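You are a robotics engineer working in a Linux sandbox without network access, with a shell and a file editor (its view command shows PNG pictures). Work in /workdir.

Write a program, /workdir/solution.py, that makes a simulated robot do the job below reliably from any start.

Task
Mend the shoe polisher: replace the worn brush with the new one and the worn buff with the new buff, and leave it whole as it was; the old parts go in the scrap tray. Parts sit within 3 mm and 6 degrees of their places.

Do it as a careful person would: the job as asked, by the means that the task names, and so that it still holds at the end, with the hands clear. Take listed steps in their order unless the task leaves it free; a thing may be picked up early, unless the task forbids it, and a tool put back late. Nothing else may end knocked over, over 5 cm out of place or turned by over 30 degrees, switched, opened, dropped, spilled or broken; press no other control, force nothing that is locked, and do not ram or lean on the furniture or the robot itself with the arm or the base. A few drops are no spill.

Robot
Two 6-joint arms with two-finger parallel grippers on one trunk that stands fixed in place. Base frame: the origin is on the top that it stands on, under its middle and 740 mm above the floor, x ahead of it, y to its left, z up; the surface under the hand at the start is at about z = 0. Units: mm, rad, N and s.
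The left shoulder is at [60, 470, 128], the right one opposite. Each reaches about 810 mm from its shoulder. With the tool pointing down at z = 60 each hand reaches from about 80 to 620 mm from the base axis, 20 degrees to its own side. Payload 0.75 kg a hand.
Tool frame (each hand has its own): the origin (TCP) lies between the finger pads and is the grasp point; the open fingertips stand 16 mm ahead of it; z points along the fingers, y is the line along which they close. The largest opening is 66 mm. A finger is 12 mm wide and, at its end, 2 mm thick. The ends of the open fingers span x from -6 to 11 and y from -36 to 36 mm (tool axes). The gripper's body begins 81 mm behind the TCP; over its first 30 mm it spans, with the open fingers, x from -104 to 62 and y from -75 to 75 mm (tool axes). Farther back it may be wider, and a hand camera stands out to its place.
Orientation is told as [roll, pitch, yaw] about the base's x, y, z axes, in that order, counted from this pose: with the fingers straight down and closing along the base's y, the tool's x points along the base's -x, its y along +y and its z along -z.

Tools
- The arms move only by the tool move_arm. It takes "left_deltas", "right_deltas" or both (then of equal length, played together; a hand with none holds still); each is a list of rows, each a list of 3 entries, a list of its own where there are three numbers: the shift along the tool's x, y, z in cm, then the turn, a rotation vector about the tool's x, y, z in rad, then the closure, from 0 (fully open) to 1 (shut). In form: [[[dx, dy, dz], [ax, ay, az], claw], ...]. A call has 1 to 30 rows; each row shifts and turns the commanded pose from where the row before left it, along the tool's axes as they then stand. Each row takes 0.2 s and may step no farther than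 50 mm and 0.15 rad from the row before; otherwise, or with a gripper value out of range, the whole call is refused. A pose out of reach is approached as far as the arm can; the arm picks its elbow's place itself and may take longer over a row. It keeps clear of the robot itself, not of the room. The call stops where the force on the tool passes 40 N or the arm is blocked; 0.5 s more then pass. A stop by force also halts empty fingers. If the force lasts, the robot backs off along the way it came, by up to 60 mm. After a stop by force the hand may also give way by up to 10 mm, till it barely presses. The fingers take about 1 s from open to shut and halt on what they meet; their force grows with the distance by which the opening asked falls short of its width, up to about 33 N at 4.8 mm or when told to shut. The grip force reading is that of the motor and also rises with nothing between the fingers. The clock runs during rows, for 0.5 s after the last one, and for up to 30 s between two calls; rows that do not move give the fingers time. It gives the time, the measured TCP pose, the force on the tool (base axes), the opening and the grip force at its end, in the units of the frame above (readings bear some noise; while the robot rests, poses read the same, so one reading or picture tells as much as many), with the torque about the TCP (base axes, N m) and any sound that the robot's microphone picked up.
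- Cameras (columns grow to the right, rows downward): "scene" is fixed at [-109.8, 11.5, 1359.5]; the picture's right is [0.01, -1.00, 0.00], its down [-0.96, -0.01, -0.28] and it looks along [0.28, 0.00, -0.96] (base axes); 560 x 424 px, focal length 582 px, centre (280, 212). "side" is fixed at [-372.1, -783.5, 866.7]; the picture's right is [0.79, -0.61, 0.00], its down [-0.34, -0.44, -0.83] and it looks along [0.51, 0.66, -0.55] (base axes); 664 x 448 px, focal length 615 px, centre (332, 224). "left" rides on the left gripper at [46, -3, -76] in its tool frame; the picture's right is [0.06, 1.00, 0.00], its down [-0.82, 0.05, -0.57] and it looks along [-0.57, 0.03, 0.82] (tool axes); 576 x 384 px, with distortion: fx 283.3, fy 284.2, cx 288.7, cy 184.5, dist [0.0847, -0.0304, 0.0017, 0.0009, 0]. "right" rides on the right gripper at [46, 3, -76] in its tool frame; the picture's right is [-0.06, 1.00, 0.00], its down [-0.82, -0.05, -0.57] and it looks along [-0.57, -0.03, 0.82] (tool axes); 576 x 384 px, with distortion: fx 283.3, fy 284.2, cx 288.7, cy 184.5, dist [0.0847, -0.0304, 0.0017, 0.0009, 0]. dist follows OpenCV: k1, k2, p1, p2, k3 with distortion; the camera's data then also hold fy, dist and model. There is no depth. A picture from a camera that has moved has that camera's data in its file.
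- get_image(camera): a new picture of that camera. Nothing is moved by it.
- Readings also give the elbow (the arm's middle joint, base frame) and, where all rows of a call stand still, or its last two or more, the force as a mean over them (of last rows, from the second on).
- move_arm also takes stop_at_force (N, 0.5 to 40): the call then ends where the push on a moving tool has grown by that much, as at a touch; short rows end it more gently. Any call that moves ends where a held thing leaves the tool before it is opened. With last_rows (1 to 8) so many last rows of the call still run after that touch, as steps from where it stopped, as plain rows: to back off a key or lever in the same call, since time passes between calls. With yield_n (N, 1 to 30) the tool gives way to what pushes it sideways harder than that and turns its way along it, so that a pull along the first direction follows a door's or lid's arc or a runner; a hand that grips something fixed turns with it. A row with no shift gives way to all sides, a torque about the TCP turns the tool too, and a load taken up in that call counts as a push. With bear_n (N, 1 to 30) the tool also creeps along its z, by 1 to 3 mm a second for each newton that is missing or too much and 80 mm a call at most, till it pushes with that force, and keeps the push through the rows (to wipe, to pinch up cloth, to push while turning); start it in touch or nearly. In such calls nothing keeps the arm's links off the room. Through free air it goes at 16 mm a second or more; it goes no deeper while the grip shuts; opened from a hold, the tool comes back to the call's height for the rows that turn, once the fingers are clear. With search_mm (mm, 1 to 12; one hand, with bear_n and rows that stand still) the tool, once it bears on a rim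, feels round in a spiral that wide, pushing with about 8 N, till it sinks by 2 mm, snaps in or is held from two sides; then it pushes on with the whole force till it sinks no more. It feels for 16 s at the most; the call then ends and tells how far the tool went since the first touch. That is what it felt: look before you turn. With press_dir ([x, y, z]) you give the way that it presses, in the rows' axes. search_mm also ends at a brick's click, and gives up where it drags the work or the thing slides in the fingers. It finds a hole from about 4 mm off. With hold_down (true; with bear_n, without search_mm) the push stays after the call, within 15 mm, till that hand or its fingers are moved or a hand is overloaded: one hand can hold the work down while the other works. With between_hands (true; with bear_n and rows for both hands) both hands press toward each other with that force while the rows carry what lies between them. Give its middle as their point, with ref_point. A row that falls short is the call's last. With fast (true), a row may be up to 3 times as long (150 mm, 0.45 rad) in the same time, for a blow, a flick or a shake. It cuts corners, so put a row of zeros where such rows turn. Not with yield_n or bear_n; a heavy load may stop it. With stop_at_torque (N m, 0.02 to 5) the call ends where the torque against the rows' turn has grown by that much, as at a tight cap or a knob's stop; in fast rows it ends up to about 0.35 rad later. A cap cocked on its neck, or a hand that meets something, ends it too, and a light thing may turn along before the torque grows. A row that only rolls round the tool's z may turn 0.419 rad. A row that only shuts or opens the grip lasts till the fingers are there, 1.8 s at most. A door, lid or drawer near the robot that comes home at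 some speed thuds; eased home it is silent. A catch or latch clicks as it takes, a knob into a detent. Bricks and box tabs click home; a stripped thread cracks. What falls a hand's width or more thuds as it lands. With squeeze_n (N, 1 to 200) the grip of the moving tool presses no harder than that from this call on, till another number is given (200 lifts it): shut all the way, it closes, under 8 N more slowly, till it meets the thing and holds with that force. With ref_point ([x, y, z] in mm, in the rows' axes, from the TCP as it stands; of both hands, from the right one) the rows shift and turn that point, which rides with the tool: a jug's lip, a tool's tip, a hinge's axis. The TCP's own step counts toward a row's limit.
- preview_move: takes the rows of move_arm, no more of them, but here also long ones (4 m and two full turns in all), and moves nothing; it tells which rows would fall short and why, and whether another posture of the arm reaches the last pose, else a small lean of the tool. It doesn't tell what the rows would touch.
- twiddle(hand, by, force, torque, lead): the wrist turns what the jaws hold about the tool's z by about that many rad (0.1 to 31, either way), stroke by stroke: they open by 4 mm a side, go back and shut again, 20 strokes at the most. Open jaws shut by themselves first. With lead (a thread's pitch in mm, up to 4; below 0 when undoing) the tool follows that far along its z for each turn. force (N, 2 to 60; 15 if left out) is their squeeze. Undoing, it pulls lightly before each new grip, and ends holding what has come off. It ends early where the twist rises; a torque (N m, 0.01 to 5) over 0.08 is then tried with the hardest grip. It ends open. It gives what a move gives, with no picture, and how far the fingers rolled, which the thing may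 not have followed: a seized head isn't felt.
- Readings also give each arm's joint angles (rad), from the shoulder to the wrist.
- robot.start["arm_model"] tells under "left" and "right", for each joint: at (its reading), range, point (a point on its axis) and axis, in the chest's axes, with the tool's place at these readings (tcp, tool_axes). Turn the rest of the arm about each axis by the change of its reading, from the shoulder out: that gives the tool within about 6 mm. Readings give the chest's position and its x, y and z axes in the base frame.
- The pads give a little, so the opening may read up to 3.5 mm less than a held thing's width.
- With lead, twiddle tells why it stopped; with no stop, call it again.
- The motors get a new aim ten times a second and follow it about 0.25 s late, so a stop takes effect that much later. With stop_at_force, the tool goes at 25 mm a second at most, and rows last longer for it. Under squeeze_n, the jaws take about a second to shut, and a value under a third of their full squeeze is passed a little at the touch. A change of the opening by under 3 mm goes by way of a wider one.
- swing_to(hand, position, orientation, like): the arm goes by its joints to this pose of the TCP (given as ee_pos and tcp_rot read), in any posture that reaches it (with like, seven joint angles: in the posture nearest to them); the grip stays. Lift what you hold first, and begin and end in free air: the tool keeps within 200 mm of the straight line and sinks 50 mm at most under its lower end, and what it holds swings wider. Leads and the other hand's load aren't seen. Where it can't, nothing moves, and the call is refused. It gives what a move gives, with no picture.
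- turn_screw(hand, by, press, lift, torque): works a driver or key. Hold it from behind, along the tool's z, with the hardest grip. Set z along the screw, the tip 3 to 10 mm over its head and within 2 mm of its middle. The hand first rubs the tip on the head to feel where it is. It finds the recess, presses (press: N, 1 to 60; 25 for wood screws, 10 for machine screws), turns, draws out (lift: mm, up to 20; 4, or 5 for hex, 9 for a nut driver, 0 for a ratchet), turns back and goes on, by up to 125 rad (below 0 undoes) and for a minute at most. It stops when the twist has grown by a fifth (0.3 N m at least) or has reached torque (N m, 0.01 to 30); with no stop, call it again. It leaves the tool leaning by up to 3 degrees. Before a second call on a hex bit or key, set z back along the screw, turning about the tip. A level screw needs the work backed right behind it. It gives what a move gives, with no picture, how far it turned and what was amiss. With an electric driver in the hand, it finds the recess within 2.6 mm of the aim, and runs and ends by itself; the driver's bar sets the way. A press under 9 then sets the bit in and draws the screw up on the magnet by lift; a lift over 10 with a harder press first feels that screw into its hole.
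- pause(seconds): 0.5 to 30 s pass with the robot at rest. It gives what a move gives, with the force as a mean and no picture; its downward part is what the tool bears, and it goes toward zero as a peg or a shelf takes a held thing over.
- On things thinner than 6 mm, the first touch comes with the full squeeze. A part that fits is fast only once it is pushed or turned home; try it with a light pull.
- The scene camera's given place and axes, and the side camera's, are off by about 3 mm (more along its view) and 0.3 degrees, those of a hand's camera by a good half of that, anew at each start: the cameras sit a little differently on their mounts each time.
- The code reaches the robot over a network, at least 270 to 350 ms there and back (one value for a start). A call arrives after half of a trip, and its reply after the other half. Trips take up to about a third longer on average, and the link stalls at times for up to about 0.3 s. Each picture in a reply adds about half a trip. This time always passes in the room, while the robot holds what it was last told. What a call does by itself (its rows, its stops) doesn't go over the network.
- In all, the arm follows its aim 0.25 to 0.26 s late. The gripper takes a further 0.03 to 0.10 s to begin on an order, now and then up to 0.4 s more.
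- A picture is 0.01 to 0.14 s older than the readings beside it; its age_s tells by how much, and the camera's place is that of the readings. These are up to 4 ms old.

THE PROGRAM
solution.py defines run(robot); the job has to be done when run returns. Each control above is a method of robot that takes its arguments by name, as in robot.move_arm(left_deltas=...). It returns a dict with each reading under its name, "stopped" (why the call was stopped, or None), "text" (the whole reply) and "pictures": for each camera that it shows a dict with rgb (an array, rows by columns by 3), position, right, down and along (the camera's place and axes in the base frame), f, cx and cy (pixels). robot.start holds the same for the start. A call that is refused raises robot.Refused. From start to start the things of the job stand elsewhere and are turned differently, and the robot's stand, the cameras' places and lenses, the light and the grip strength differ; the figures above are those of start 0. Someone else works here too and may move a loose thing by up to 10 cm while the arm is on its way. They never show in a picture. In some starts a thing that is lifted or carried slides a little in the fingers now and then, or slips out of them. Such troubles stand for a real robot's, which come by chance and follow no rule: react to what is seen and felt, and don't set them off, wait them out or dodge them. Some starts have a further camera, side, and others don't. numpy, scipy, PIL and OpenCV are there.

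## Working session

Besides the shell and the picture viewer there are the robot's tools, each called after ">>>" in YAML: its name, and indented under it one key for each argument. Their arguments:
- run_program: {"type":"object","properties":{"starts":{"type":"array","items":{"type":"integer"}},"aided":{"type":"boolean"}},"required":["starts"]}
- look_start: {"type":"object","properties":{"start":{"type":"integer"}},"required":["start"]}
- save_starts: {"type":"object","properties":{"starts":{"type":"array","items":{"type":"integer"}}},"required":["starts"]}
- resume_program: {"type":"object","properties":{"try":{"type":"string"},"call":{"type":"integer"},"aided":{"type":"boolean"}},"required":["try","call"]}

Start 0 reads:
time: 0.0
left_ee_pos: [297.7, 192.8, 298.5]
left_tcp_rot: [0.014, 0.012, -0.002]
left_contact_force: [-0.1, 0.4, -0.5]
left_moment: [0.01, 0.03, -0.02]
left_grip_width: 66.0
left_gripper_force: 0.0
left_joint angles: [0.862, 0.063, 0.0, 1.257, 0.0, 1.841, 0.859]
left_elbow: [111.0, 410.1, 424.1]
right_ee_pos: [280.4, -65.9, 296.8]
right_tcp_rot: [-0.019, 0.01, 0.007]
right_contact_force: [0.8, 0.4, 0.5]
right_moment: [-0.02, 0.0, 0.0]
right_grip_width: 66.0
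right_gripper_force: 0.0
right_joint angles: [1.072, 0.503, 0.0, 0.604, 0.002, 2.058, 1.063]
right_elbow: [153.9, -297.1, 362.0]
chest position: [0.0, -0.2, 128.0]
chest axes: [[1.0, 0.0, 0.0], [0.0, 1.0, 0.0], [0.0, 0.0, 1.0]]
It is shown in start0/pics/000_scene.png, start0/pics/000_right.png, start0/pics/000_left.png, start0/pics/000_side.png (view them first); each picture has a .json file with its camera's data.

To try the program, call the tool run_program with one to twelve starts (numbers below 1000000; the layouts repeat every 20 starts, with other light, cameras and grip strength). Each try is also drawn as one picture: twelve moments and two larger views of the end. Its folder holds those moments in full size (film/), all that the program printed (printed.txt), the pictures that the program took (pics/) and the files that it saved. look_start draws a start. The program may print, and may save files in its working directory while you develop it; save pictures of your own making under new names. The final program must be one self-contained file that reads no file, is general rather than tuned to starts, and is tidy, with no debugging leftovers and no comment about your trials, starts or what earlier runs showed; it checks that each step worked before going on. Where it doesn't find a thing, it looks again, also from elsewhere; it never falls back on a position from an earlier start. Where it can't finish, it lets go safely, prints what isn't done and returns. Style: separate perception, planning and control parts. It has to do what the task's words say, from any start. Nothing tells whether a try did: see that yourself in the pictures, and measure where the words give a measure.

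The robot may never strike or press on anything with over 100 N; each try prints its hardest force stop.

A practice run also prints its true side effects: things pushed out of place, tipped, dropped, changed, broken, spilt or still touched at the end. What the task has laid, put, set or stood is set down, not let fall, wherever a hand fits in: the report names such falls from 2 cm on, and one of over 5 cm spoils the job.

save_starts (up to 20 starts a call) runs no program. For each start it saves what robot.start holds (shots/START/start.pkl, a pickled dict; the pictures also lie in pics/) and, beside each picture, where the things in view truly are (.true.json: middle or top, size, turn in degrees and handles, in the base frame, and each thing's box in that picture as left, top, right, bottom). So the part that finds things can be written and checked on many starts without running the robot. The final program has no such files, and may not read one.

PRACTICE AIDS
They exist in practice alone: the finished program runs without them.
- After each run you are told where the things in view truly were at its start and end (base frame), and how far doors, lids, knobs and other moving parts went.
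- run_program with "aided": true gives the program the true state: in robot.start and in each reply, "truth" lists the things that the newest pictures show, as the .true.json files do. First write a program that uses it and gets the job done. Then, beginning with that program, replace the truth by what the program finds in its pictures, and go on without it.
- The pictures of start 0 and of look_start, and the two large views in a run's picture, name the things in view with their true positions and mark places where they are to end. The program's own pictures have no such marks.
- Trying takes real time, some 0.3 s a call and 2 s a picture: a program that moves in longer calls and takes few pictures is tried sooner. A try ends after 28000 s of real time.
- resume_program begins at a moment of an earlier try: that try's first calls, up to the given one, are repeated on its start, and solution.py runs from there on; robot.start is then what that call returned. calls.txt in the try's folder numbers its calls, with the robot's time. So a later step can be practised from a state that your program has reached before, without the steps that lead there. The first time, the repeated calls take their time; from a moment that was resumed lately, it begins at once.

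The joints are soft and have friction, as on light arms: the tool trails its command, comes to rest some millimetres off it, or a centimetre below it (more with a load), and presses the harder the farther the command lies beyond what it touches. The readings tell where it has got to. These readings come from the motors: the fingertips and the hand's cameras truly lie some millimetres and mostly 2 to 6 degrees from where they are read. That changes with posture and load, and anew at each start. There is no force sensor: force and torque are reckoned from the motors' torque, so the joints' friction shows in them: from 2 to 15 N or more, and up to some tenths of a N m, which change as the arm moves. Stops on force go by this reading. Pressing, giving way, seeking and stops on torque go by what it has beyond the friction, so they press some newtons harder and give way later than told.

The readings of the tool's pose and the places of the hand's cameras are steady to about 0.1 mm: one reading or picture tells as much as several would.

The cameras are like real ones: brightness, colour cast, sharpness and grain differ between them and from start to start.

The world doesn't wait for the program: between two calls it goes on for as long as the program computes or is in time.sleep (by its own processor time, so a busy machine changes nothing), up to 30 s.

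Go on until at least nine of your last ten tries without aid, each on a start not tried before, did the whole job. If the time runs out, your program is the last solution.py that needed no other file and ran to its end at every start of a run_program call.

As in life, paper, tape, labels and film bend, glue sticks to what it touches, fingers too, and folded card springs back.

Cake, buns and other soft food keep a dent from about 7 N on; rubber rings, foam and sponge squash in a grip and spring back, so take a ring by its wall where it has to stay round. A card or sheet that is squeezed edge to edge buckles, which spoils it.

```bash
cd /workdir; ls -laR . | head -50; cat start0/pics/*.json; nproc; free -g; python3 -V; pip list 2>/dev/null | head -60
```

```text
.:
total 16
drwxr-xr-x  4 agent agent 4096 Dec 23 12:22 .
drwxr-xr-x 22 root  root  4096 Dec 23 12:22 ..
drwxr-xr-x  2 agent agent 4096 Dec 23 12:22 pics
drwxr-xr-x  3 agent agent 4096 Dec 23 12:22 start0

./pics:
total 8
drwxr-xr-x 2 agent agent 4096 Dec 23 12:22 .
drwxr-xr-x 4 agent agent 4096 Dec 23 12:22 ..

./start0:
total 12
drwxr-xr-x 3 agent agent 4096 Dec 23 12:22 .
drwxr-xr-x 4 agent agent 4096 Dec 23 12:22 ..
drwxr-xr-x 2 agent agent 4096 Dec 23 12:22 pics

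./start0/pics:
total 1396
drwxr-xr-x 2 agent agent   4096 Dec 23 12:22 .
drwxr-xr-x 3 agent agent   4096 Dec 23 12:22 ..
-rw-r--r-- 1 agent agent    271 Jan  1  1970 000_left.json
-rw-r--r-- 1 agent agent 268453 Jan  1  1970 000_left.png
-rw-r--r-- 1 agent agent    274 Jan  1  1970 000_right.json
-rw-r--r-- 1 agent agent 305887 Jan  1  1970 000_right.png
-rw-r--r-- 1 agent agent    193 Jan  1  1970 000_scene.json
-rw-r--r-- 1 agent agent 361498 Jan  1  1970 000_scene.png
-rw-r--r-- 1 agent agent    197 Jan  1  1970 000_side.json
-rw-r--r-- 1 agent agent 460851 Jan  1  1970 000_side.png
{"position": [251.9, 189.7, 375.0], "right": [-0.0577, 0.9982, 0.0137], "down": [0.8234, 0.0398, 0.566], "along": [0.5645, 0.044, -0.8243], "f": 283.3, "cx": 288.7, "cy": 184.5, "fy": 284.2, "dist": [0.0847, -0.0304, 0.0017, 0.0009, 0], "model": "radial", "age_s": 0.026}{"position": [234.8, -62.0, 373.4], "right": [0.0518, 0.9984, -0.0218], "down": [0.823, -0.0303, 0.5672], "along": [0.5657, -0.0473, -0.8233], "f": 283.3, "cx": 288.7, "cy": 184.5, "fy": 284.2, "dist": [0.0847, -0.0304, 0.0017, 0.0009, 0], "model": "radial", "age_s": 0.029}{"position": [-109.8, 11.5, 1359.5], "right": [0.0077, -1.0, 0.0], "down": [-0.9592, -0.0073, -0.2827], "along": [0.2827, 0.0022, -0.9592], "f": 582.5, "cx": 280.0, "cy": 212.0, "age_s": 0.102}{"position": [-372.1, -783.5, 866.7], "right": [0.7922, -0.6103, 0.0], "down": [-0.3361, -0.4363, -0.8347], "along": [0.5094, 0.6612, -0.5507], "f": 615.4, "cx": 332.0, "cy": 224.0, "age_s": 0.091}2
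               total        used        free      shared  buff/cache   available
Mem:               3           0           3           0           0           3
Swap:              0           0           0
Python 3.13.15
```

View /workdir/start0/pics/000_scene.png

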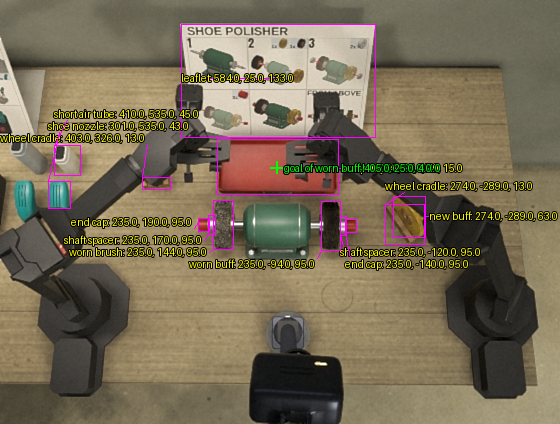

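View /workdir/start0/pics/000_right.png

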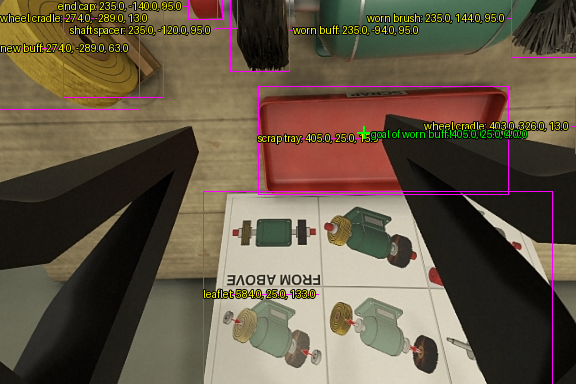

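View /workdir/start0/pics/000_left.png

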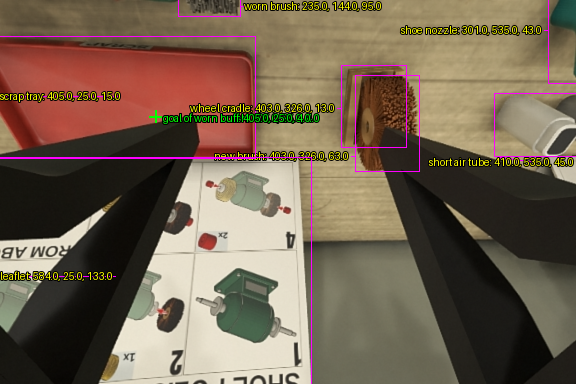

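View /workdir/start0/pics/000_side.png

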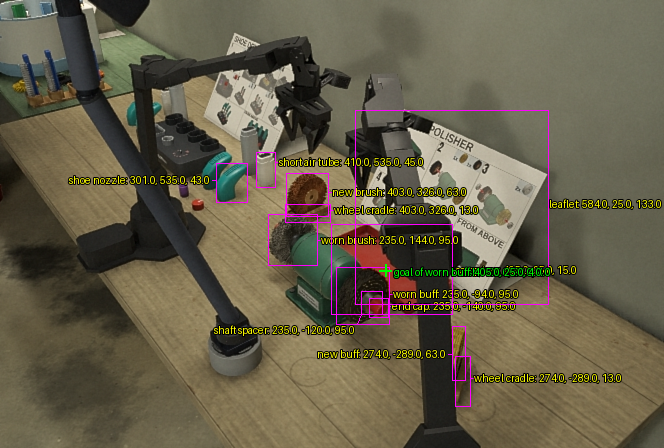

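>>> save_starts:
  starts: [0,1,2,3,4,5,6,7,8,9,10,11,12,13,14,15,16,17,18,19]

```text
shots/0: start.pkl, pics/000_scene.true.json, pics/000_right.true.json, pics/000_left.true.json, pics/000_side.true.json
shots/1: start.pkl, pics/000_scene.true.json, pics/000_right.true.json, pics/000_left.true.json, pics/000_side.true.json
shots/2: start.pkl, pics/000_scene.true.json, pics/000_right.true.json, pics/000_left.true.json, pics/000_side.true.json
shots/3: start.pkl, pics/000_scene.true.json, pics/000_right.true.json, pics/000_left.true.json, pics/000_side.true.json
shots/4: start.pkl, pics/000_scene.true.json, pics/000_right.true.json, pics/000_left.true.json, pics/000_side.true.json
shots/5: start.pkl, pics/000_scene.true.json, pics/000_right.true.json, pics/000_left.true.json, pics/000_side.true.json
shots/6: start.pkl, pics/000_scene.true.json, pics/000_right.true.json, pics/000_left.true.json, pics/000_side.true.json
shots/7: start.pkl, pics/000_scene.true.json, pics/000_right.true.json, pics/000_left.true.json, pics/000_side.true.json
shots/8: start.pkl, pics/000_scene.true.json, pics/000_right.true.json, pics/000_left.true.json, pics/000_side.true.json
shots/9: start.pkl, pics/000_scene.true.json, pics/000_right.true.json, pics/000_left.true.json, pics/000_side.true.json
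shots/10: start.pkl, pics/000_scene.true.json, pics/000_right.true.json, pics/000_left.true.json, pics/000_side.true.json
shots/11: start.pkl, pics/000_scene.true.json, pics/000_right.true.json, pics/000_left.true.json, pics/000_side.true.json
shots/12: start.pkl, pics/000_scene.true.json, pics/000_right.true.json, pics/000_left.true.json, pics/000_side.true.json
shots/13: start.pkl, pics/000_scene.true.json, pics/000_right.true.json, pics/000_left.true.json, pics/000_side.true.json
shots/14: start.pkl, pics/000_scene.true.json, pics/000_right.true.json, pics/000_left.true.json, pics/000_side.true.json
shots/15: start.pkl, pics/000_scene.true.json, pics/000_right.true.json, pics/000_left.true.json, pics/000_side.true.json
shots/16: start.pkl, pics/000_scene.true.json, pics/000_right.true.json, pics/000_left.true.json, pics/000_side.true.json
shots/17: start.pkl, pics/000_scene.true.json, pics/000_right.true.json, pics/000_left.true.json, pics/000_side.true.json
shots/18: start.pkl, pics/000_scene.true.json, pics/000_right.true.json, pics/000_left.true.json, pics/000_side.true.json
shots/19: start.pkl, pics/000_scene.true.json, pics/000_right.true.json, pics/000_left.true.json, pics/000_side.true.json
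```

```bash
cd /workdir; python3 -c "
import numpy, scipy, cv2, PIL; print(numpy.__version__, scipy.__version__, cv2.__version__, PIL.__version__)
import pkgutil; print([m.name for m in pkgutil.iter_modules() if 'site-packages' in str(m.module_finder)])"; which gcc g++ cc
```

```text
2.3.5 1.16.1 4.12.0 12.3.0
['OpenGL', 'PIL', 'absl', 'etils', 'fsspec', 'glfw', 'importlib_resources', 'mujoco', 'numpy', 'scipy', 'typing_extensions', 'zipp']which: no gcc in (/usr/local/sbin:/usr/local/bin:/usr/sbin:/usr/bin:/sbin:/bin)
which: no g++ in (/usr/local/sbin:/usr/local/bin:/usr/sbin:/usr/bin:/sbin:/bin)
which: no cc in (/usr/local/sbin:/usr/local/bin:/usr/sbin:/usr/bin:/sbin:/bin)
```

```bash
cd /workdir; ls -R shots/0; cat shots/0/pics/000_scene.true.json; echo; python3 -c "
import pickle
s=pickle.load(open('shots/0/start.pkl','rb'))
for k,v in s.items():
    if k=='pictures':
        for c,p in v.items(): print(c,{a:(b if a!='rgb' else b.shape) for a,b in p.items()})
    else: print(k,':',v)
"
```

```text
shots/0:
pics
start.pkl

shots/0/pics:
000_left.json
000_left.png
000_left.true.json
000_right.json
000_right.png
000_right.true.json
000_scene.json
000_scene.png
000_scene.true.json
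000_side.json
000_side.png
000_side.true.json
{"time_s": 0.0, "things": [{"name": "new brush", "centre": [403.0, 326.0, 63.0], "size": [109.0, 109.0, 36.0], "yaw": 5.0, "tilt": 90, "foot_top_z": [8.0, 117.0]}, {"name": "shaft spacer", "centre": [235.0, 170.0, 95.0], "size": [42.0, 42.0, 14.0], "yaw": 90.0, "tilt": 90, "foot_top_z": [74.0, 116.0], "box": [208, 215, 215, 234]}, {"name": "new buff", "centre": [274.0, -289.0, 63.0], "size": [109.0, 109.0, 36.0], "yaw": 31.0, "tilt": 90, "foot_top_z": [8.0, 117.0], "box": [393, 196, 425, 237]}, {"name": "shaft spacer", "centre": [235.0, -120.0, 95.0], "size": [42.0, 42.0, 14.0], "yaw": -90.0, "tilt": 90, "foot_top_z": [74.0, 116.0], "box": [340, 216, 346, 235]}, {"name": "end cap", "centre": [235.0, 190.0, 95.0], "size": [28.0, 28.0, 24.0], "yaw": 90.0, "tilt": 90, "foot_top_z": [81.0, 109.0], "box": [198, 218, 209, 231]}, {"name": "end cap", "centre": [235.0, -140.0, 95.0], "size": [28.0, 28.0, 24.0], "yaw": 90.0, "tilt": 90, "foot_top_z": [81.0, 109.0], "box": [345, 219, 356, 232]}, {"name": "worn brush", "centre": [235.0, 144.0, 95.0], "size": [109.0, 109.0, 36.0], "yaw": 90.0, "tilt": 90, "foot_top_z": [40.0, 149.0], "box": [213, 200, 233, 249]}, {"name": "worn buff", "centre": [235.0, -94.0, 95.0], "size": [109.0, 109.0, 36.0], "yaw": -90.0, "tilt": 90, "foot_top_z": [40.0, 149.0], "box": [321, 201, 340, 250]}, {"name": "scrap tray", "top": [405.0, 25.0, 4.0], "size": [284.0, 129.0], "yaw": -90.0}, {"name": "scrap tray", "centre": [405.0, 25.0, 15.0], "size": [290.0, 135.0, 30.0], "yaw": -90.0, "tilt": 0, "foot_top_z": [0.0, 30.0], "box": [217, 139, 338, 194]}, {"name": "wheel cradle", "centre": [403.0, 326.0, 13.0], "size": [64.0, 100.0, 26.0], "yaw": -85.0, "tilt": 0, "foot_top_z": [0.0, 26.0], "box": [142, 177, 170, 189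]}, {"name": "wheel cradle", "centre": [274.0, -289.0, 13.0], "size": [64.0, 100.0, 26.0], "yaw": -59.0, "tilt": 0, "foot_top_z": [0.0, 26.0], "box": [385, 204, 424, 244]}, {"name": "leaflet", "centre": [584.0, 25.0, 133.0], "size": [420.0, 193.0, 265.0], "yaw": -90.0, "tilt": 0, "foot_top_z": [0.0, 265.0], "box": [181, 24, 375, 137]}, {"name": "shoe nozzle", "centre": [301.0, 535.0, 43.0], "size": [43.0, 91.0, 85.0], "yaw": -90.0, "tilt": 0, "foot_top_z": [0.0, 85.0], "box": [48, 181, 70, 208]}, {"name": "short air tube", "centre": [410.0, 535.0, 45.0], "size": [34.0, 48.0, 89.0], "yaw": -90.0, "tilt": 0, "foot_top_z": [0.0, 89.0], "box": [54, 145, 80, 175]}]}
stopped : None
text : time: 0.0
left_ee_pos: [297.7, 192.8, 298.5]
left_tcp_rot: [0.014, 0.012, -0.002]
left_contact_force: [-0.1, 0.4, -0.5]
left_moment: [0.01, 0.03, -0.02]
left_grip_width: 66.0
left_gripper_force: 0.0
left_joint angles: [0.862, 0.063, 0.0, 1.257, 0.0, 1.841, 0.859]
left_elbow: [111.0, 410.1, 424.1]
right_ee_pos: [280.4, -65.9, 296.8]
right_tcp_rot: [-0.019, 0.01, 0.007]
right_contact_force: [0.8, 0.4, 0.5]
right_moment: [-0.02, 0.0, 0.0]
right_grip_width: 66.0
right_gripper_force: 0.0
right_joint angles: [1.072, 0.503, 0.0, 0.604, 0.002, 2.058, 1.063]
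right_elbow: [153.9, -297.1, 362.0]
chest position: [0.0, -0.2, 128.0]
chest axes: [[1.0, 0.0, 0.0], [0.0, 1.0, 0.0], [0.0, 0.0, 1.0]]
time : 0.0
left_ee_pos : [297.7, 192.8, 298.5]
left_tcp_rot : [0.014, 0.012, -0.002]
left_contact_force : [-0.1, 0.4, -0.5]
left_moment : [0.01, 0.03, -0.02]
left_grip_width : 66.0
left_gripper_force : 0.0
left_joint angles : [0.862, 0.063, 0.0, 1.257, 0.0, 1.841, 0.859]
left_elbow : [111.0, 410.1, 424.1]
right_ee_pos : [280.4, -65.9, 296.8]
right_tcp_rot : [-0.019, 0.01, 0.007]
right_contact_force : [0.8, 0.4, 0.5]
right_moment : [-0.02, 0.0, 0.0]
right_grip_width : 66.0
right_gripper_force : 0.0
right_joint angles : [1.072, 0.503, 0.0, 0.604, 0.002, 2.058, 1.063]
right_elbow : [153.9, -297.1, 362.0]
chest position : [0.0, -0.2, 128.0]
chest axes : [[1.0, 0.0, 0.0], [0.0, 1.0, 0.0], [0.0, 0.0, 1.0]]
scene {'position': array([-109.8,   11.5, 1359.5]), 'right': array([ 0.0077, -1.    ,  0.    ]), 'down': array([-0.9592, -0.0073, -0.2827]), 'along': array([ 0.2827,  0.0022, -0.9592]), 'f': 582.5, 'cx': 280.0, 'cy': 212.0, 'age_s': 0.102, 'rgb': (424, 560, 3)}
right {'position': array([234.8, -62. , 373.4]), 'right': array([ 0.0518,  0.9984, -0.0218]), 'down': array([ 0.823 , -0.0303,  0.5672]), 'along': array([ 0.5657, -0.0473, -0.8233]), 'f': 283.3, 'cx': 288.7, 'cy': 184.5, 'fy': 284.2, 'dist': array([ 0.0847, -0.0304,  0.0017,  0.0009,  0.    ]), 'model': 'radial', 'age_s': 0.029, 'rgb': (384, 576, 3)}
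left {'position': array([251.9, 189.7, 375. ]), 'right': array([-0.0577,  0.9982,  0.0137]), 'down': array([0.8234, 0.0398, 0.566 ]), 'along': array([ 0.5645,  0.044 , -0.8243]), 'f': 283.3, 'cx': 288.7, 'cy': 184.5, 'fy': 284.2, 'dist': array([ 0.0847, -0.0304,  0.0017,  0.0009,  0.    ]), 'model': 'radial', 'age_s': 0.026, 'rgb': (384, 576, 3)}
side {'position': array([-372.1, -783.5,  866.7]), 'right': array([ 0.7922, -0.6103,  0.    ]), 'down': array([-0.3361, -0.4363, -0.8347]), 'along': array([ 0.5094,  0.6612, -0.5507]), 'f': 615.4, 'cx': 332.0, 'cy': 224.0, 'age_s': 0.091, 'rgb': (448, 664, 3)}
arm_model : {'left': {'at': [0.86202, 0.06336, 0.0, 1.25611, 0.00087, 1.84132, 0.85957], 'range': [[-3.05433, 3.05433], [-1.81514, 1.22173], [0.0, 0.0], [0.03491, 3.10669], [-3.05433, 3.05433], [-1.8326, 2.19911], [-3.05433, 3.05433]], 'point': [[60.0, 470.0, -48.0], [60.0, 470.0, 0.0], [60.0, 470.0, 0.0], [111.0, 410.5, 295.7], [237.1, 263.4, 345.4], [300.2, 189.9, 370.3], [298.8, 191.3, 265.5]], 'axis': [[0.0, 0.0, -1.0], [0.7592, 0.6509, 0.0], [0.0, 0.0, 0.0], [0.7592, 0.6509, 0.0], [-0.6304, 0.7353, -0.2487], [0.7593, 0.6507, -0.0008], [0.0131, -0.0141, 0.9998]], 'slides': [False, False, False, False, False, False, False], 'tcp': [297.6, 192.7, 170.6], 'tool_axes': [[-0.9999, 0.0019, 0.0123], [0.002, 0.9999, 0.0141], [-0.0123, 0.0141, -0.9998]]}, 'right': {'at': [1.07111, 0.50265, 0.0, 0.60388, 0.00105, 2.05809, 1.06291], 'range': [[-3.05433, 3.05433], [-1.81514, 1.22173], [0.0, 0.0], [0.03491, 3.10669], [-3.05433, 3.05433], [-1.8326, 2.19911], [-3.05433, 3.05433]], 'point': [[60.0, -470.0, -48.0], [60.0, -470.0, 0.0], [60.0, -470.0, 0.0], [154.3, -297.3, 234.2], [240.0, -140.4, 323.7], [282.8, -61.9, 368.5], [281.6, -64.0, 263.8]], 'axis': [[0.0, 0.0, 1.0], [-0.8777,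 0.4792, 0.0], [0.0, 0.0, 0.0], [-0.8777, 0.4792, 0.0], [0.4285, 0.7849, 0.4476], [-0.8779, 0.4788, 0.0009], [-0.0119, -0.02, -0.9997]], 'slides': [False, False, False, False, False, False, False], 'tcp': [280.5, -65.9, 168.8], 'tool_axes': [[-0.9999, -0.0078, 0.0112], [-0.008, 0.9998, -0.0199], [-0.0111, -0.0199, -0.9997]]}}
```

```bash
cd /workdir; mkdir -p v; python3 -c "
from PIL import Image
for part in range(0,20,6):
    ims=[Image.open(f'shots/{i}/pics/000_scene.png') for i in range(part,min(20,part+6))]
    W=max(i.width for i in ims);H=max(i.height for i in ims)
    m=Image.new('RGB',(W*3,H*2))
    for k,i in enumerate(ims): m.paste(i,((k%3)*W,(k//3)*H))
    m.save(f'v/scene{part}.png'); print([i.size for i in ims])
"
```

```text
[(560, 424), (560, 424), (560, 424), (560, 424), (560, 424), (560, 424)]
[(560, 424), (560, 424), (560, 424), (560, 424), (560, 424), (560, 424)]
[(560, 424), (560, 424), (560, 424), (560, 424), (560, 424), (560, 424)]
[(560, 424), (560, 424)]
```

View /workdir/v/scene0.png

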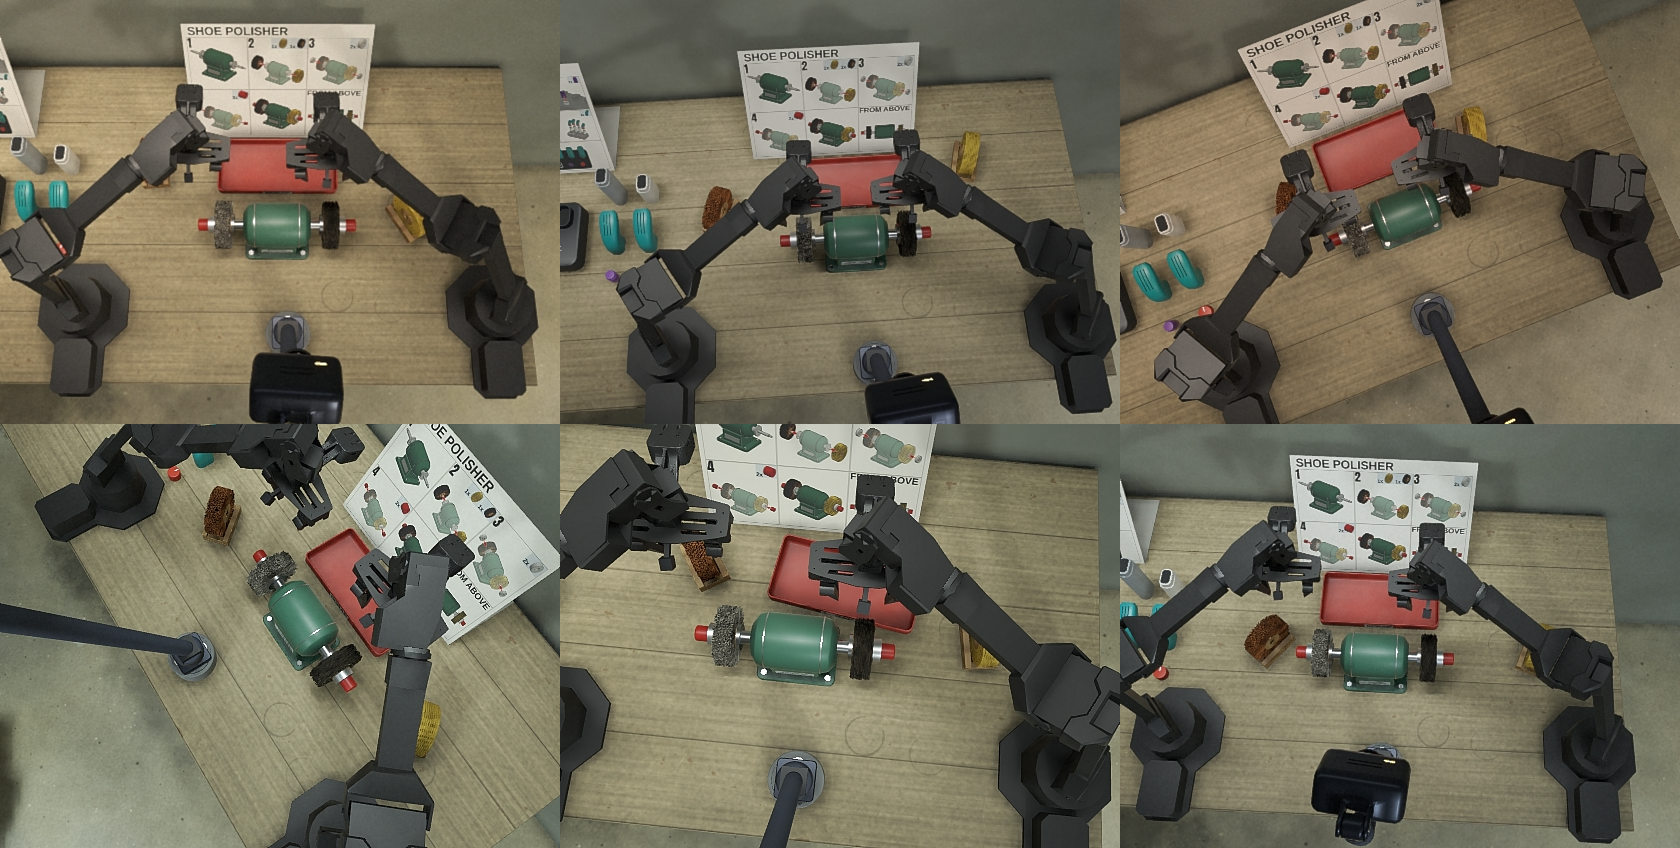

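View /workdir/v/scene6.png

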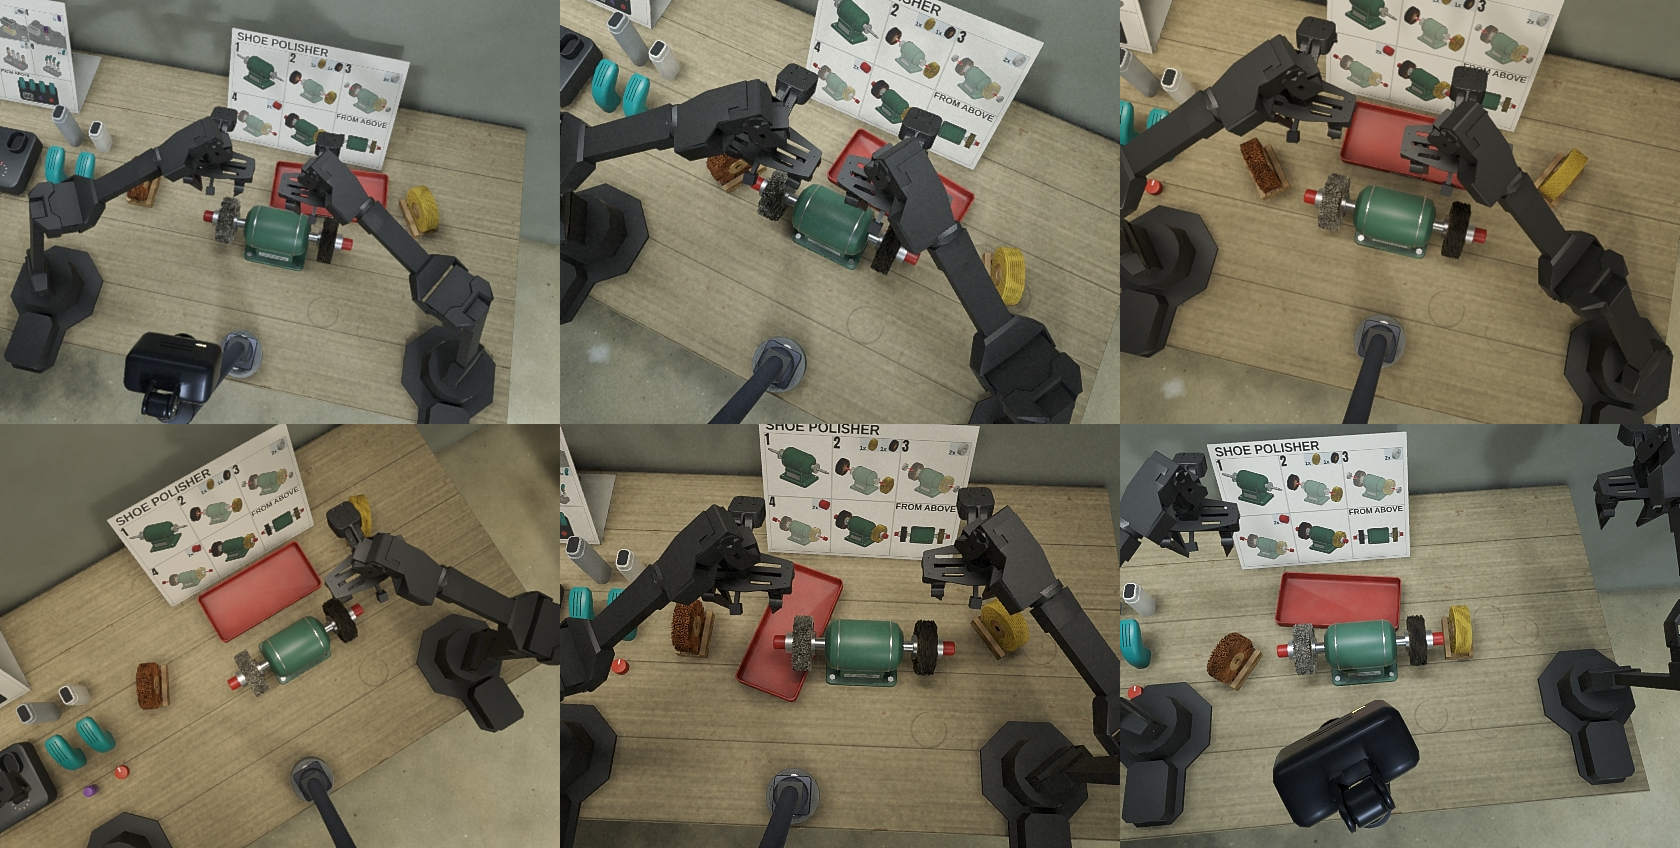

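```bash
cd /workdir; python3 -c "
import json,glob,pickle
for i in range(20):
    T={}
    for f in sorted(glob.glob(f'shots/{i}/pics/*.true.json')):
        for t in json.load(open(f))['things']:
            if 'centre' in t: T[(t['name'],tuple(t['centre']))]=t
    s=pickle.load(open(f'shots/{i}/start.pkl','rb'))
    print('---',i,list(s['pictures']),s['left_ee_pos'],s['right_ee_pos'],s['chest position'],s['pictures']['scene']['position'])
    print('; '.join(f\"{k[0]} {[int(c) for c in k[1]]} {t['yaw']:.0f}\" for k,t in sorted(T.items()) if k[0]!='wheel cradle'))
    if i<20: print('   sizes',{k[0]:[int(c) for c in t['size']] for k,t in T.items() if k[0] in ('new buff','shaft spacer','end cap','scrap tray','wheel cradle')})
"
```

```text
--- 0 ['scene', 'right', 'left', 'side'] [297.7, 192.8, 298.5] [280.4, -65.9, 296.8] [0.0, -0.2, 128.0] [-109.8   11.5 1359.5]
end cap [235, -140, 95] 90; end cap [235, 190, 95] 90; leaflet [584, 25, 133] -90; new brush [403, 326, 63] 5; new buff [274, -289, 63] 31; scrap tray [405, 25, 15] -90; shaft spacer [235, -120, 95] -90; shaft spacer [235, 170, 95] 90; shoe nozzle [301, 535, 43] -90; short air tube [410, 535, 45] -90; worn brush [235, 144, 95] 90; worn buff [235, -94, 95] -90
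   sizes {'shaft spacer': [42, 42, 14], 'new buff': [109, 109, 36], 'end cap': [28, 28, 24], 'scrap tray': [290, 135, 30], 'wheel cradle': [64, 100, 26]}
--- 1 ['scene', 'right', 'left', 'side'] [259.5, 128.9, 298.3] [277.9, -76.1, 297.1] [0.2, 0.1, 128.0] [-126.7   84.  1398.5]
end cap [285, -140, 95] 90; end cap [285, 190, 95] 90; leaflet [638, 62, 133] -90; new brush [387, 355, 63] -18; new buff [498, -277, 63] -14; scrap tray [455, 25, 15] -90; shaft spacer [285, -120, 95] -90; shaft spacer [285, 170, 95] 90; worn brush [285, 144, 95] 90; worn buff [285, -94, 95] -90
   sizes {'shaft spacer': [42, 42, 14], 'new buff': [109, 109, 36], 'end cap': [28, 28, 24], 'scrap tray': [290, 135, 30], 'wheel cradle': [64, 100, 26]}
--- 2 ['scene', 'right', 'left', 'side'] [256.9, 133.2, 298.6] [271.9, -95.1, 297.3] [-0.1, -0.0, 127.8] [ 121.9   31.4 1376.1]
end cap [235, -190, 95] 90; end cap [235, 140, 95] 90; leaflet [586, -39, 133] -90; new brush [349, 215, 63] -23; new buff [355, -244, 63] -13; scrap tray [405, -25, 15] -90; shaft spacer [235, -170, 95] -90; shaft spacer [235, 120, 95] 90; shoe nozzle [301, 485, 43] -90; worn brush [235, 94, 95] 90; worn buff [235, -144, 95] -90
   sizes {'shaft spacer': [42, 42, 14], 'new buff': [109, 109, 36], 'end cap': [28, 28, 24], 'wheel cradle': [64, 100, 26], 'scrap tray': [290, 135, 30]}
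--- 3 ['scene', 'right', 'left', 'side'] [283.7, 53.9, 296.7] [288.4, -206.5, 332.7] [-0.1, 0.0, 128.0] [  22.5 -309.9 1033.3]
end cap [235, -240, 95] 90; end cap [235, 90, 95] 90; leaflet [592, -72, 133] -91; new brush [225, 252, 63] 40; new buff [315, -390, 63] 37; scrap tray [405, -75, 15] -90; shaft spacer [235, -220, 95] -90; shaft spacer [235, 70, 95] 90; worn brush [235, 44, 95] 90; worn buff [235, -194, 95] -90
   sizes {'shaft spacer': [42, 42, 14], 'new buff': [109, 109, 36], 'end cap': [28, 28, 24], 'scrap tray': [290, 135, 30], 'wheel cradle': [64, 100, 26]}
--- 4 ['scene', 'right', 'left', 'side'] [309.8, 172.1, 326.2] [277.0, -80.5, 297.1] [0.1, -0.1, 128.1] [  42.3  -67.5 1023.7]
end cap [235, -140, 95] 90; end cap [235, 190, 95] 90; leaflet [586, 27, 133] -90; new brush [397, 231, 63] 32; new buff [287, -319, 63] 7; scrap tray [378, -55, 15] -99; shaft spacer [235, -120, 95] -90; shaft spacer [235, 170, 95] 90; worn brush [235, 144, 95] 90; worn buff [235, -94, 95] -90
   sizes {'shaft spacer': [42, 42, 14], 'new buff': [109, 109, 36], 'end cap': [28, 28, 24], 'scrap tray': [290, 135, 30], 'wheel cradle': [64, 100, 26]}
--- 5 ['scene', 'right', 'left', 'side'] [294.4, 197.6, 298.6] [274.2, -87.9, 297.2] [0.0, 0.0, 128.0] [-189.7  -46.9 1336.9]
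end cap [235, -140, 95] 90; end cap [235, 190, 95] 90; leaflet [584, 25, 133] -90; new brush [279, 282, 63] -38; new buff [286, -353, 63] -20; scrap tray [405, 25, 15] -90; shaft spacer [235, -120, 95] -90; shaft spacer [235, 170, 95] 90; shoe nozzle [301, 535, 43] -90; short air tube [410, 535, 45] -90; worn brush [235, 144, 95] 90; worn buff [235, -94, 95] -90
   sizes {'shaft spacer': [42, 42, 14], 'new buff': [109, 109, 36], 'end cap': [28, 28, 24], 'wheel cradle': [64, 100, 26], 'scrap tray': [290, 135, 30]}
--- 6 ['scene', 'right', 'left', 'side'] [275.6, 88.4, 297.1] [266.0, -112.1, 297.8] [0.1, -0.1, 128.0] [-172.8 -139.8 1367.6]
end cap [285, -190, 95] 90; end cap [285, 140, 95] 90; leaflet [637, -37, 133] -91; new brush [360, 342, 63] 1; new buff [425, -354, 63] 29; scrap tray [439, -125, 15] -86; shaft spacer [285, -170, 95] -90; shaft spacer [285, 120, 95] 90; worn brush [285, 94, 95] 90; worn buff [285, -144, 95] -90
   sizes {'shaft spacer': [42, 42, 14], 'new buff': [109, 109, 36], 'end cap': [28, 28, 24], 'scrap tray': [290, 135, 30], 'wheel cradle': [64, 100, 26]}
--- 7 ['scene', 'right', 'left', 'side'] [266.5, 113.0, 297.8] [279.8, -68.7, 297.0] [-0.1, 0.0, 128.0] [  70.7 -101.6 1012.3]
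end cap [285, -140, 95] 90; end cap [285, 190, 95] 90; leaflet [634, 25, 133] -90; new brush [316, 270, 63] -30; new buff [338, -319, 63] 21; scrap tray [428, -59, 15] 83; shaft spacer [285, -120, 95] -90; shaft spacer [285, 170, 95] 90; worn brush [285, 144, 95] 90; worn buff [285, -94, 95] -90
   sizes {'shaft spacer': [42, 42, 14], 'new buff': [109, 109, 36], 'end cap': [28, 28, 24], 'scrap tray': [290, 135, 30], 'wheel cradle': [64, 100, 26]}
--- 8 ['scene', 'right', 'left', 'side'] [309.5, 172.6, 297.9] [284.0, -49.7, 297.0] [0.1, -0.0, 128.1] [  60.7  -20.2 1076.3]
end cap [235, -140, 95] 90; end cap [235, 190, 95] 90; leaflet [588, 30, 133] -91; new brush [280, 312, 63] 39; new buff [401, -284, 63] -27; scrap tray [405, 25, 15] -90; shaft spacer [235, -120, 95] -90; shaft spacer [235, 170, 95] 90; shoe nozzle [301, 535, 43] -90; worn brush [235, 144, 95] 90; worn buff [235, -94, 95] -90
   sizes {'shaft spacer': [42, 42, 14], 'new buff': [109, 109, 36], 'end cap': [28, 28, 24], 'wheel cradle': [64, 100, 26], 'scrap tray': [290, 135, 30]}
--- 9 ['scene', 'right', 'left', 'side'] [300.5, 471.0, 324.0] [312.5, -277.9, 325.9] [-0.2, 0.1, 128.0] [ 202.4  -34.4 1209.7]
end cap [285, -290, 95] 90; end cap [285, 40, 95] 90; long air tube [460, 465, 70] -90; new brush [384, 216, 63] -26; new buff [480, -425, 63] -22; scent cartridge [245, 465, 20] -90; shaft spacer [285, -270, 95] -90; shaft spacer [285, 20, 95] 90; shoe dryer base [350, 695, 38] -90; shoe nozzle [351, 385, 43] -90; shoe nozzle [351, 465, 43] -90; short air tube [460, 385, 45] -90; timer knob [245, 385, 9] -90; worn brush [285, -6, 95] 90; worn buff [285, -244, 95] -90
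   sizes {'shaft spacer': [42, 42, 14], 'new buff': [109, 109, 36], 'end cap': [28, 28, 24]}
--- 10 ['scene', 'right', 'left', 'side'] [283.5, 57.2, 297.0] [313.8, -276.2, 299.5] [0.1, 0.2, 128.0] [ -13.5  -88.9 1028.1]
end cap [285, -290, 95] 90; end cap [285, 40, 95] 90; leaflet [622, -116, 133] -91; new brush [324, 235, 63] -3; new buff [351, -415, 63] 34; scrap tray [339, 28, 15] -19; shaft spacer [285, -270, 95] -90; shaft spacer [285, 20, 95] 90; shoe nozzle [351, 385, 43] -90; short air tube [460, 385, 45] -90; timer knob [245, 385, 9] -90; worn brush [285, -6, 95] 90; worn buff [285, -244, 95] -90
   sizes {'shaft spacer': [42, 42, 14], 'new buff': [109, 109, 36], 'end cap': [28, 28, 24], 'scrap tray': [290, 135, 30], 'wheel cradle': [64, 100, 26]}
--- 11 ['scene', 'right', 'left', 'side'] [312.1, 279.1, 298.6] [300.6, -470.1, 324.3] [-0.1, -0.1, 128.0] [-174.6  -19.5 1045.3]
end cap [185, -140, 95] 90; end cap [185, 190, 95] 90; leaflet [541, 103, 133] -90; long air tube [360, 615, 70] -90; new brush [191, 312, 63] -34; new buff [215, -196, 63] -1; scrap tray [329, 73, 15] 82; shaft spacer [185, -120, 95] -90; shaft spacer [185, 170, 95] 90; shoe nozzle [251, 535, 43] -90; short air tube [360, 535, 45] -90; timer knob [145, 535, 9] -90; worn brush [185, 144, 95] 90; worn buff [185, -94, 95] -90
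   sizes {'shaft spacer': [42, 42, 14], 'new buff': [109, 109, 36], 'end cap': [28, 28, 24], 'wheel cradle': [64, 100, 26], 'scrap tray': [290, 135, 30]}
--- 12 ['scene', 'right', 'left', 'side'] [396.6, 469.5, 291.9] [319.6, -270.2, 299.3] [0.2, -0.1, 128.2] [ 285.  -130.  1165.2]
end cap [285, -290, 95] 90; end cap [285, 40, 95] 90; long air tube [460, 465, 70] -90; new brush [468, 196, 63] -25; new buff [332, -442, 63] 25; shaft spacer [285, -270, 95] -90; shaft spacer [285, 20, 95] 90; shoe dryer base [350, 695, 38] -90; shoe nozzle [351, 385, 43] -90; shoe nozzle [351, 465, 43] -90; short air tube [460, 385, 45] -90; timer knob [245, 385, 9] -90; worn brush [285, -6, 95] 90; worn buff [285, -244, 95] -90
   sizes {'shaft spacer': [42, 42, 14], 'new buff': [109, 109, 36], 'end cap': [28, 28, 24], 'wheel cradle': [64, 100, 26]}
--- 13 ['scene', 'right', 'left', 'side'] [281.5, 65.8, 296.7] [299.3, -190.0, 298.5] [-0.2, -0.0, 127.9] [  16.4  -88.6 1029.7]
end cap [235, -240, 95] 90; end cap [235, 90, 95] 90; leaflet [591, -128, 133] -91; new brush [262, 226, 63] 19; new buff [322, -363, 63] 38; scrap tray [405, -75, 15] -90; shaft spacer [235, -220, 95] -90; shaft spacer [235, 70, 95] 90; shoe nozzle [301, 435, 43] -90; worn brush [235, 44, 95] 90; worn buff [235, -194, 95] -90
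   sizes {'shaft spacer': [42, 42, 14], 'new buff': [109, 109, 36], 'end cap': [28, 28, 24], 'wheel cradle': [64, 100, 26], 'scrap tray': [290, 135, 30]}
--- 14 ['scene', 'right', 'left', 'side'] [308.5, 174.0, 297.6] [300.2, -470.0, 323.9] [-0.0, -0.1, 128.0] [  64.2   27.1 1107.5]
end cap [285, -140, 95] 90; end cap [285, 190, 95] 90; leaflet [638, 54, 133] -88; new brush [398, 375, 63] -35; new buff [323, -285, 63] -7; scrap tray [425, 75, 15] 97; shaft spacer [285, -120, 95] -90; shaft spacer [285, 170, 95] 90; shoe nozzle [351, 535, 43] -90; worn brush [285, 144, 95] 90; worn buff [285, -94, 95] -90
   sizes {'shaft spacer': [42, 42, 14], 'new buff': [109, 109, 36], 'end cap': [28, 28, 24], 'scrap tray': [290, 135, 30], 'wheel cradle': [64, 100, 26]}
--- 15 ['scene', 'right', 'left', 'side'] [306.2, 178.2, 297.9] [276.8, -78.3, 297.0] [-0.1, -0.1, 128.1] [  84.2   38.  1016.2]
end cap [285, -190, 95] 90; end cap [285, 140, 95] 90; leaflet [632, -6, 133] -91; new brush [363, 271, 63] -9; new buff [279, -252, 63] 15; scrap tray [433, 54, 15] -83; shaft spacer [285, -170, 95] -90; shaft spacer [285, 120, 95] 90; shoe nozzle [351, 485, 43] -90; short air tube [460, 485, 45] -90; timer knob [245, 485, 9] -90; worn brush [285, 94, 95] 90; worn buff [285, -144, 95] -90
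   sizes {'shaft spacer': [42, 42, 14], 'new buff': [109, 109, 36], 'end cap': [28, 28, 24], 'wheel cradle': [64, 100, 26], 'scrap tray': [290, 135, 30]}
--- 16 ['scene', 'right', 'left', 'side'] [284.5, 211.7, 331.1] [278.4, -73.9, 297.3] [-0.0, -0.0, 127.8] [ 442.2 -108.6 1379.5]
end cap [285, -140, 95] 90; end cap [285, 190, 95] 90; leaflet [640, 27, 133] -92; new brush [398, 387, 63] 23; new buff [311, -206, 63] 14; scrap tray [455, 25, 15] -90; shaft spacer [285, -120, 95] -90; shaft spacer [285, 170, 95] 90; shoe nozzle [351, 535, 43] -90; worn brush [285, 144, 95] 90; worn buff [285, -94, 95] -90
   sizes {'shaft spacer': [42, 42, 14], 'new buff': [109, 109, 36], 'end cap': [28, 28, 24], 'wheel cradle': [64, 100, 26], 'scrap tray': [290, 135, 30]}
--- 17 ['scene', 'right', 'left', 'side'] [266.5, 112.5, 297.8] [262.5, -119.8, 298.0] [-0.1, 0.0, 128.1] [ -30.5   44.4 1002. ]
end cap [285, -190, 95] 90; end cap [285, 140, 95] 90; leaflet [642, -19, 133] -89; new brush [501, 280, 63] -36; new buff [304, -309, 63] 19; scrap tray [455, -25, 15] -90; shaft spacer [285, -170, 95] -90; shaft spacer [285, 120, 95] 90; worn brush [285, 94, 95] 90; worn buff [285, -144, 95] -90
   sizes {'shaft spacer': [42, 42, 14], 'new buff': [109, 109, 36], 'end cap': [28, 28, 24], 'wheel cradle': [64, 100, 26], 'scrap tray': [290, 135, 30]}
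--- 18 ['scene', 'right', 'left', 'side'] [396.4, 471.7, 291.0] [295.4, -195.3, 298.2] [0.0, -0.1, 128.0] [-116.1  104.3 1090.2]
end cap [235, -240, 95] 90; end cap [235, 90, 95] 90; long air tube [410, 515, 70] -90; new brush [258, 146, 63] 2; new buff [295, -421, 63] -4; scent cartridge [195, 515, 20] -90; scrap tray [405, -75, 15] -90; shaft spacer [235, -220, 95] -90; shaft spacer [235, 70, 95] 90; shoe nozzle [301, 435, 43] -90; shoe nozzle [301, 515, 43] -90; short air tube [410, 435, 45] -90; timer knob [195, 435, 9] -90; worn brush [235, 44, 95] 90; worn buff [235, -194, 95] -90
   sizes {'shaft spacer': [42, 42, 14], 'new buff': [109, 109, 36], 'end cap': [28, 28, 24], 'scrap tray': [290, 135, 30]}
--- 19 ['scene', 'right', 'left', 'side'] [277.5, 81.9, 297.2] [296.4, -194.5, 298.5] [-0.1, 0.1, 127.9] [-109.3  -57.6 1338.4]
end cap [285, -240, 95] 90; end cap [285, 90, 95] 90; leaflet [634, -75, 133] -90; new brush [346, 264, 63] 37; new buff [307, -325, 63] 23; scrap tray [430, 10, 15] 102; shaft spacer [285, -220, 95] -90; shaft spacer [285, 70, 95] 90; shoe nozzle [351, 435, 43] -90; worn brush [285, 44, 95] 90; worn buff [285, -194, 95] -90
   sizes {'shaft spacer': [42, 42, 14], 'new buff': [109, 109, 36], 'end cap': [28, 28, 24], 'wheel cradle': [64, 100, 26], 'scrap tray': [290, 135, 30]}
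```

```bash
cd /workdir; python3 -c "
from PIL import Image
ims=[Image.open(f'shots/{i}/pics/000_scene.png') for i in range(12,20)]
m=Image.new('RGB',(560*4,424*2))
for k,i in enumerate(ims): m.paste(i,((k%4)*560,(k//4)*424))
m.resize((1960,742),Image.LANCZOS).save('v/a.png')
i=Image.open('shots/11/pics/000_scene.png').crop((80,0,400,280)); i.resize((1280,1120),Image.LANCZOS).save('v/b.png')
"
```

```text
(no output)
```

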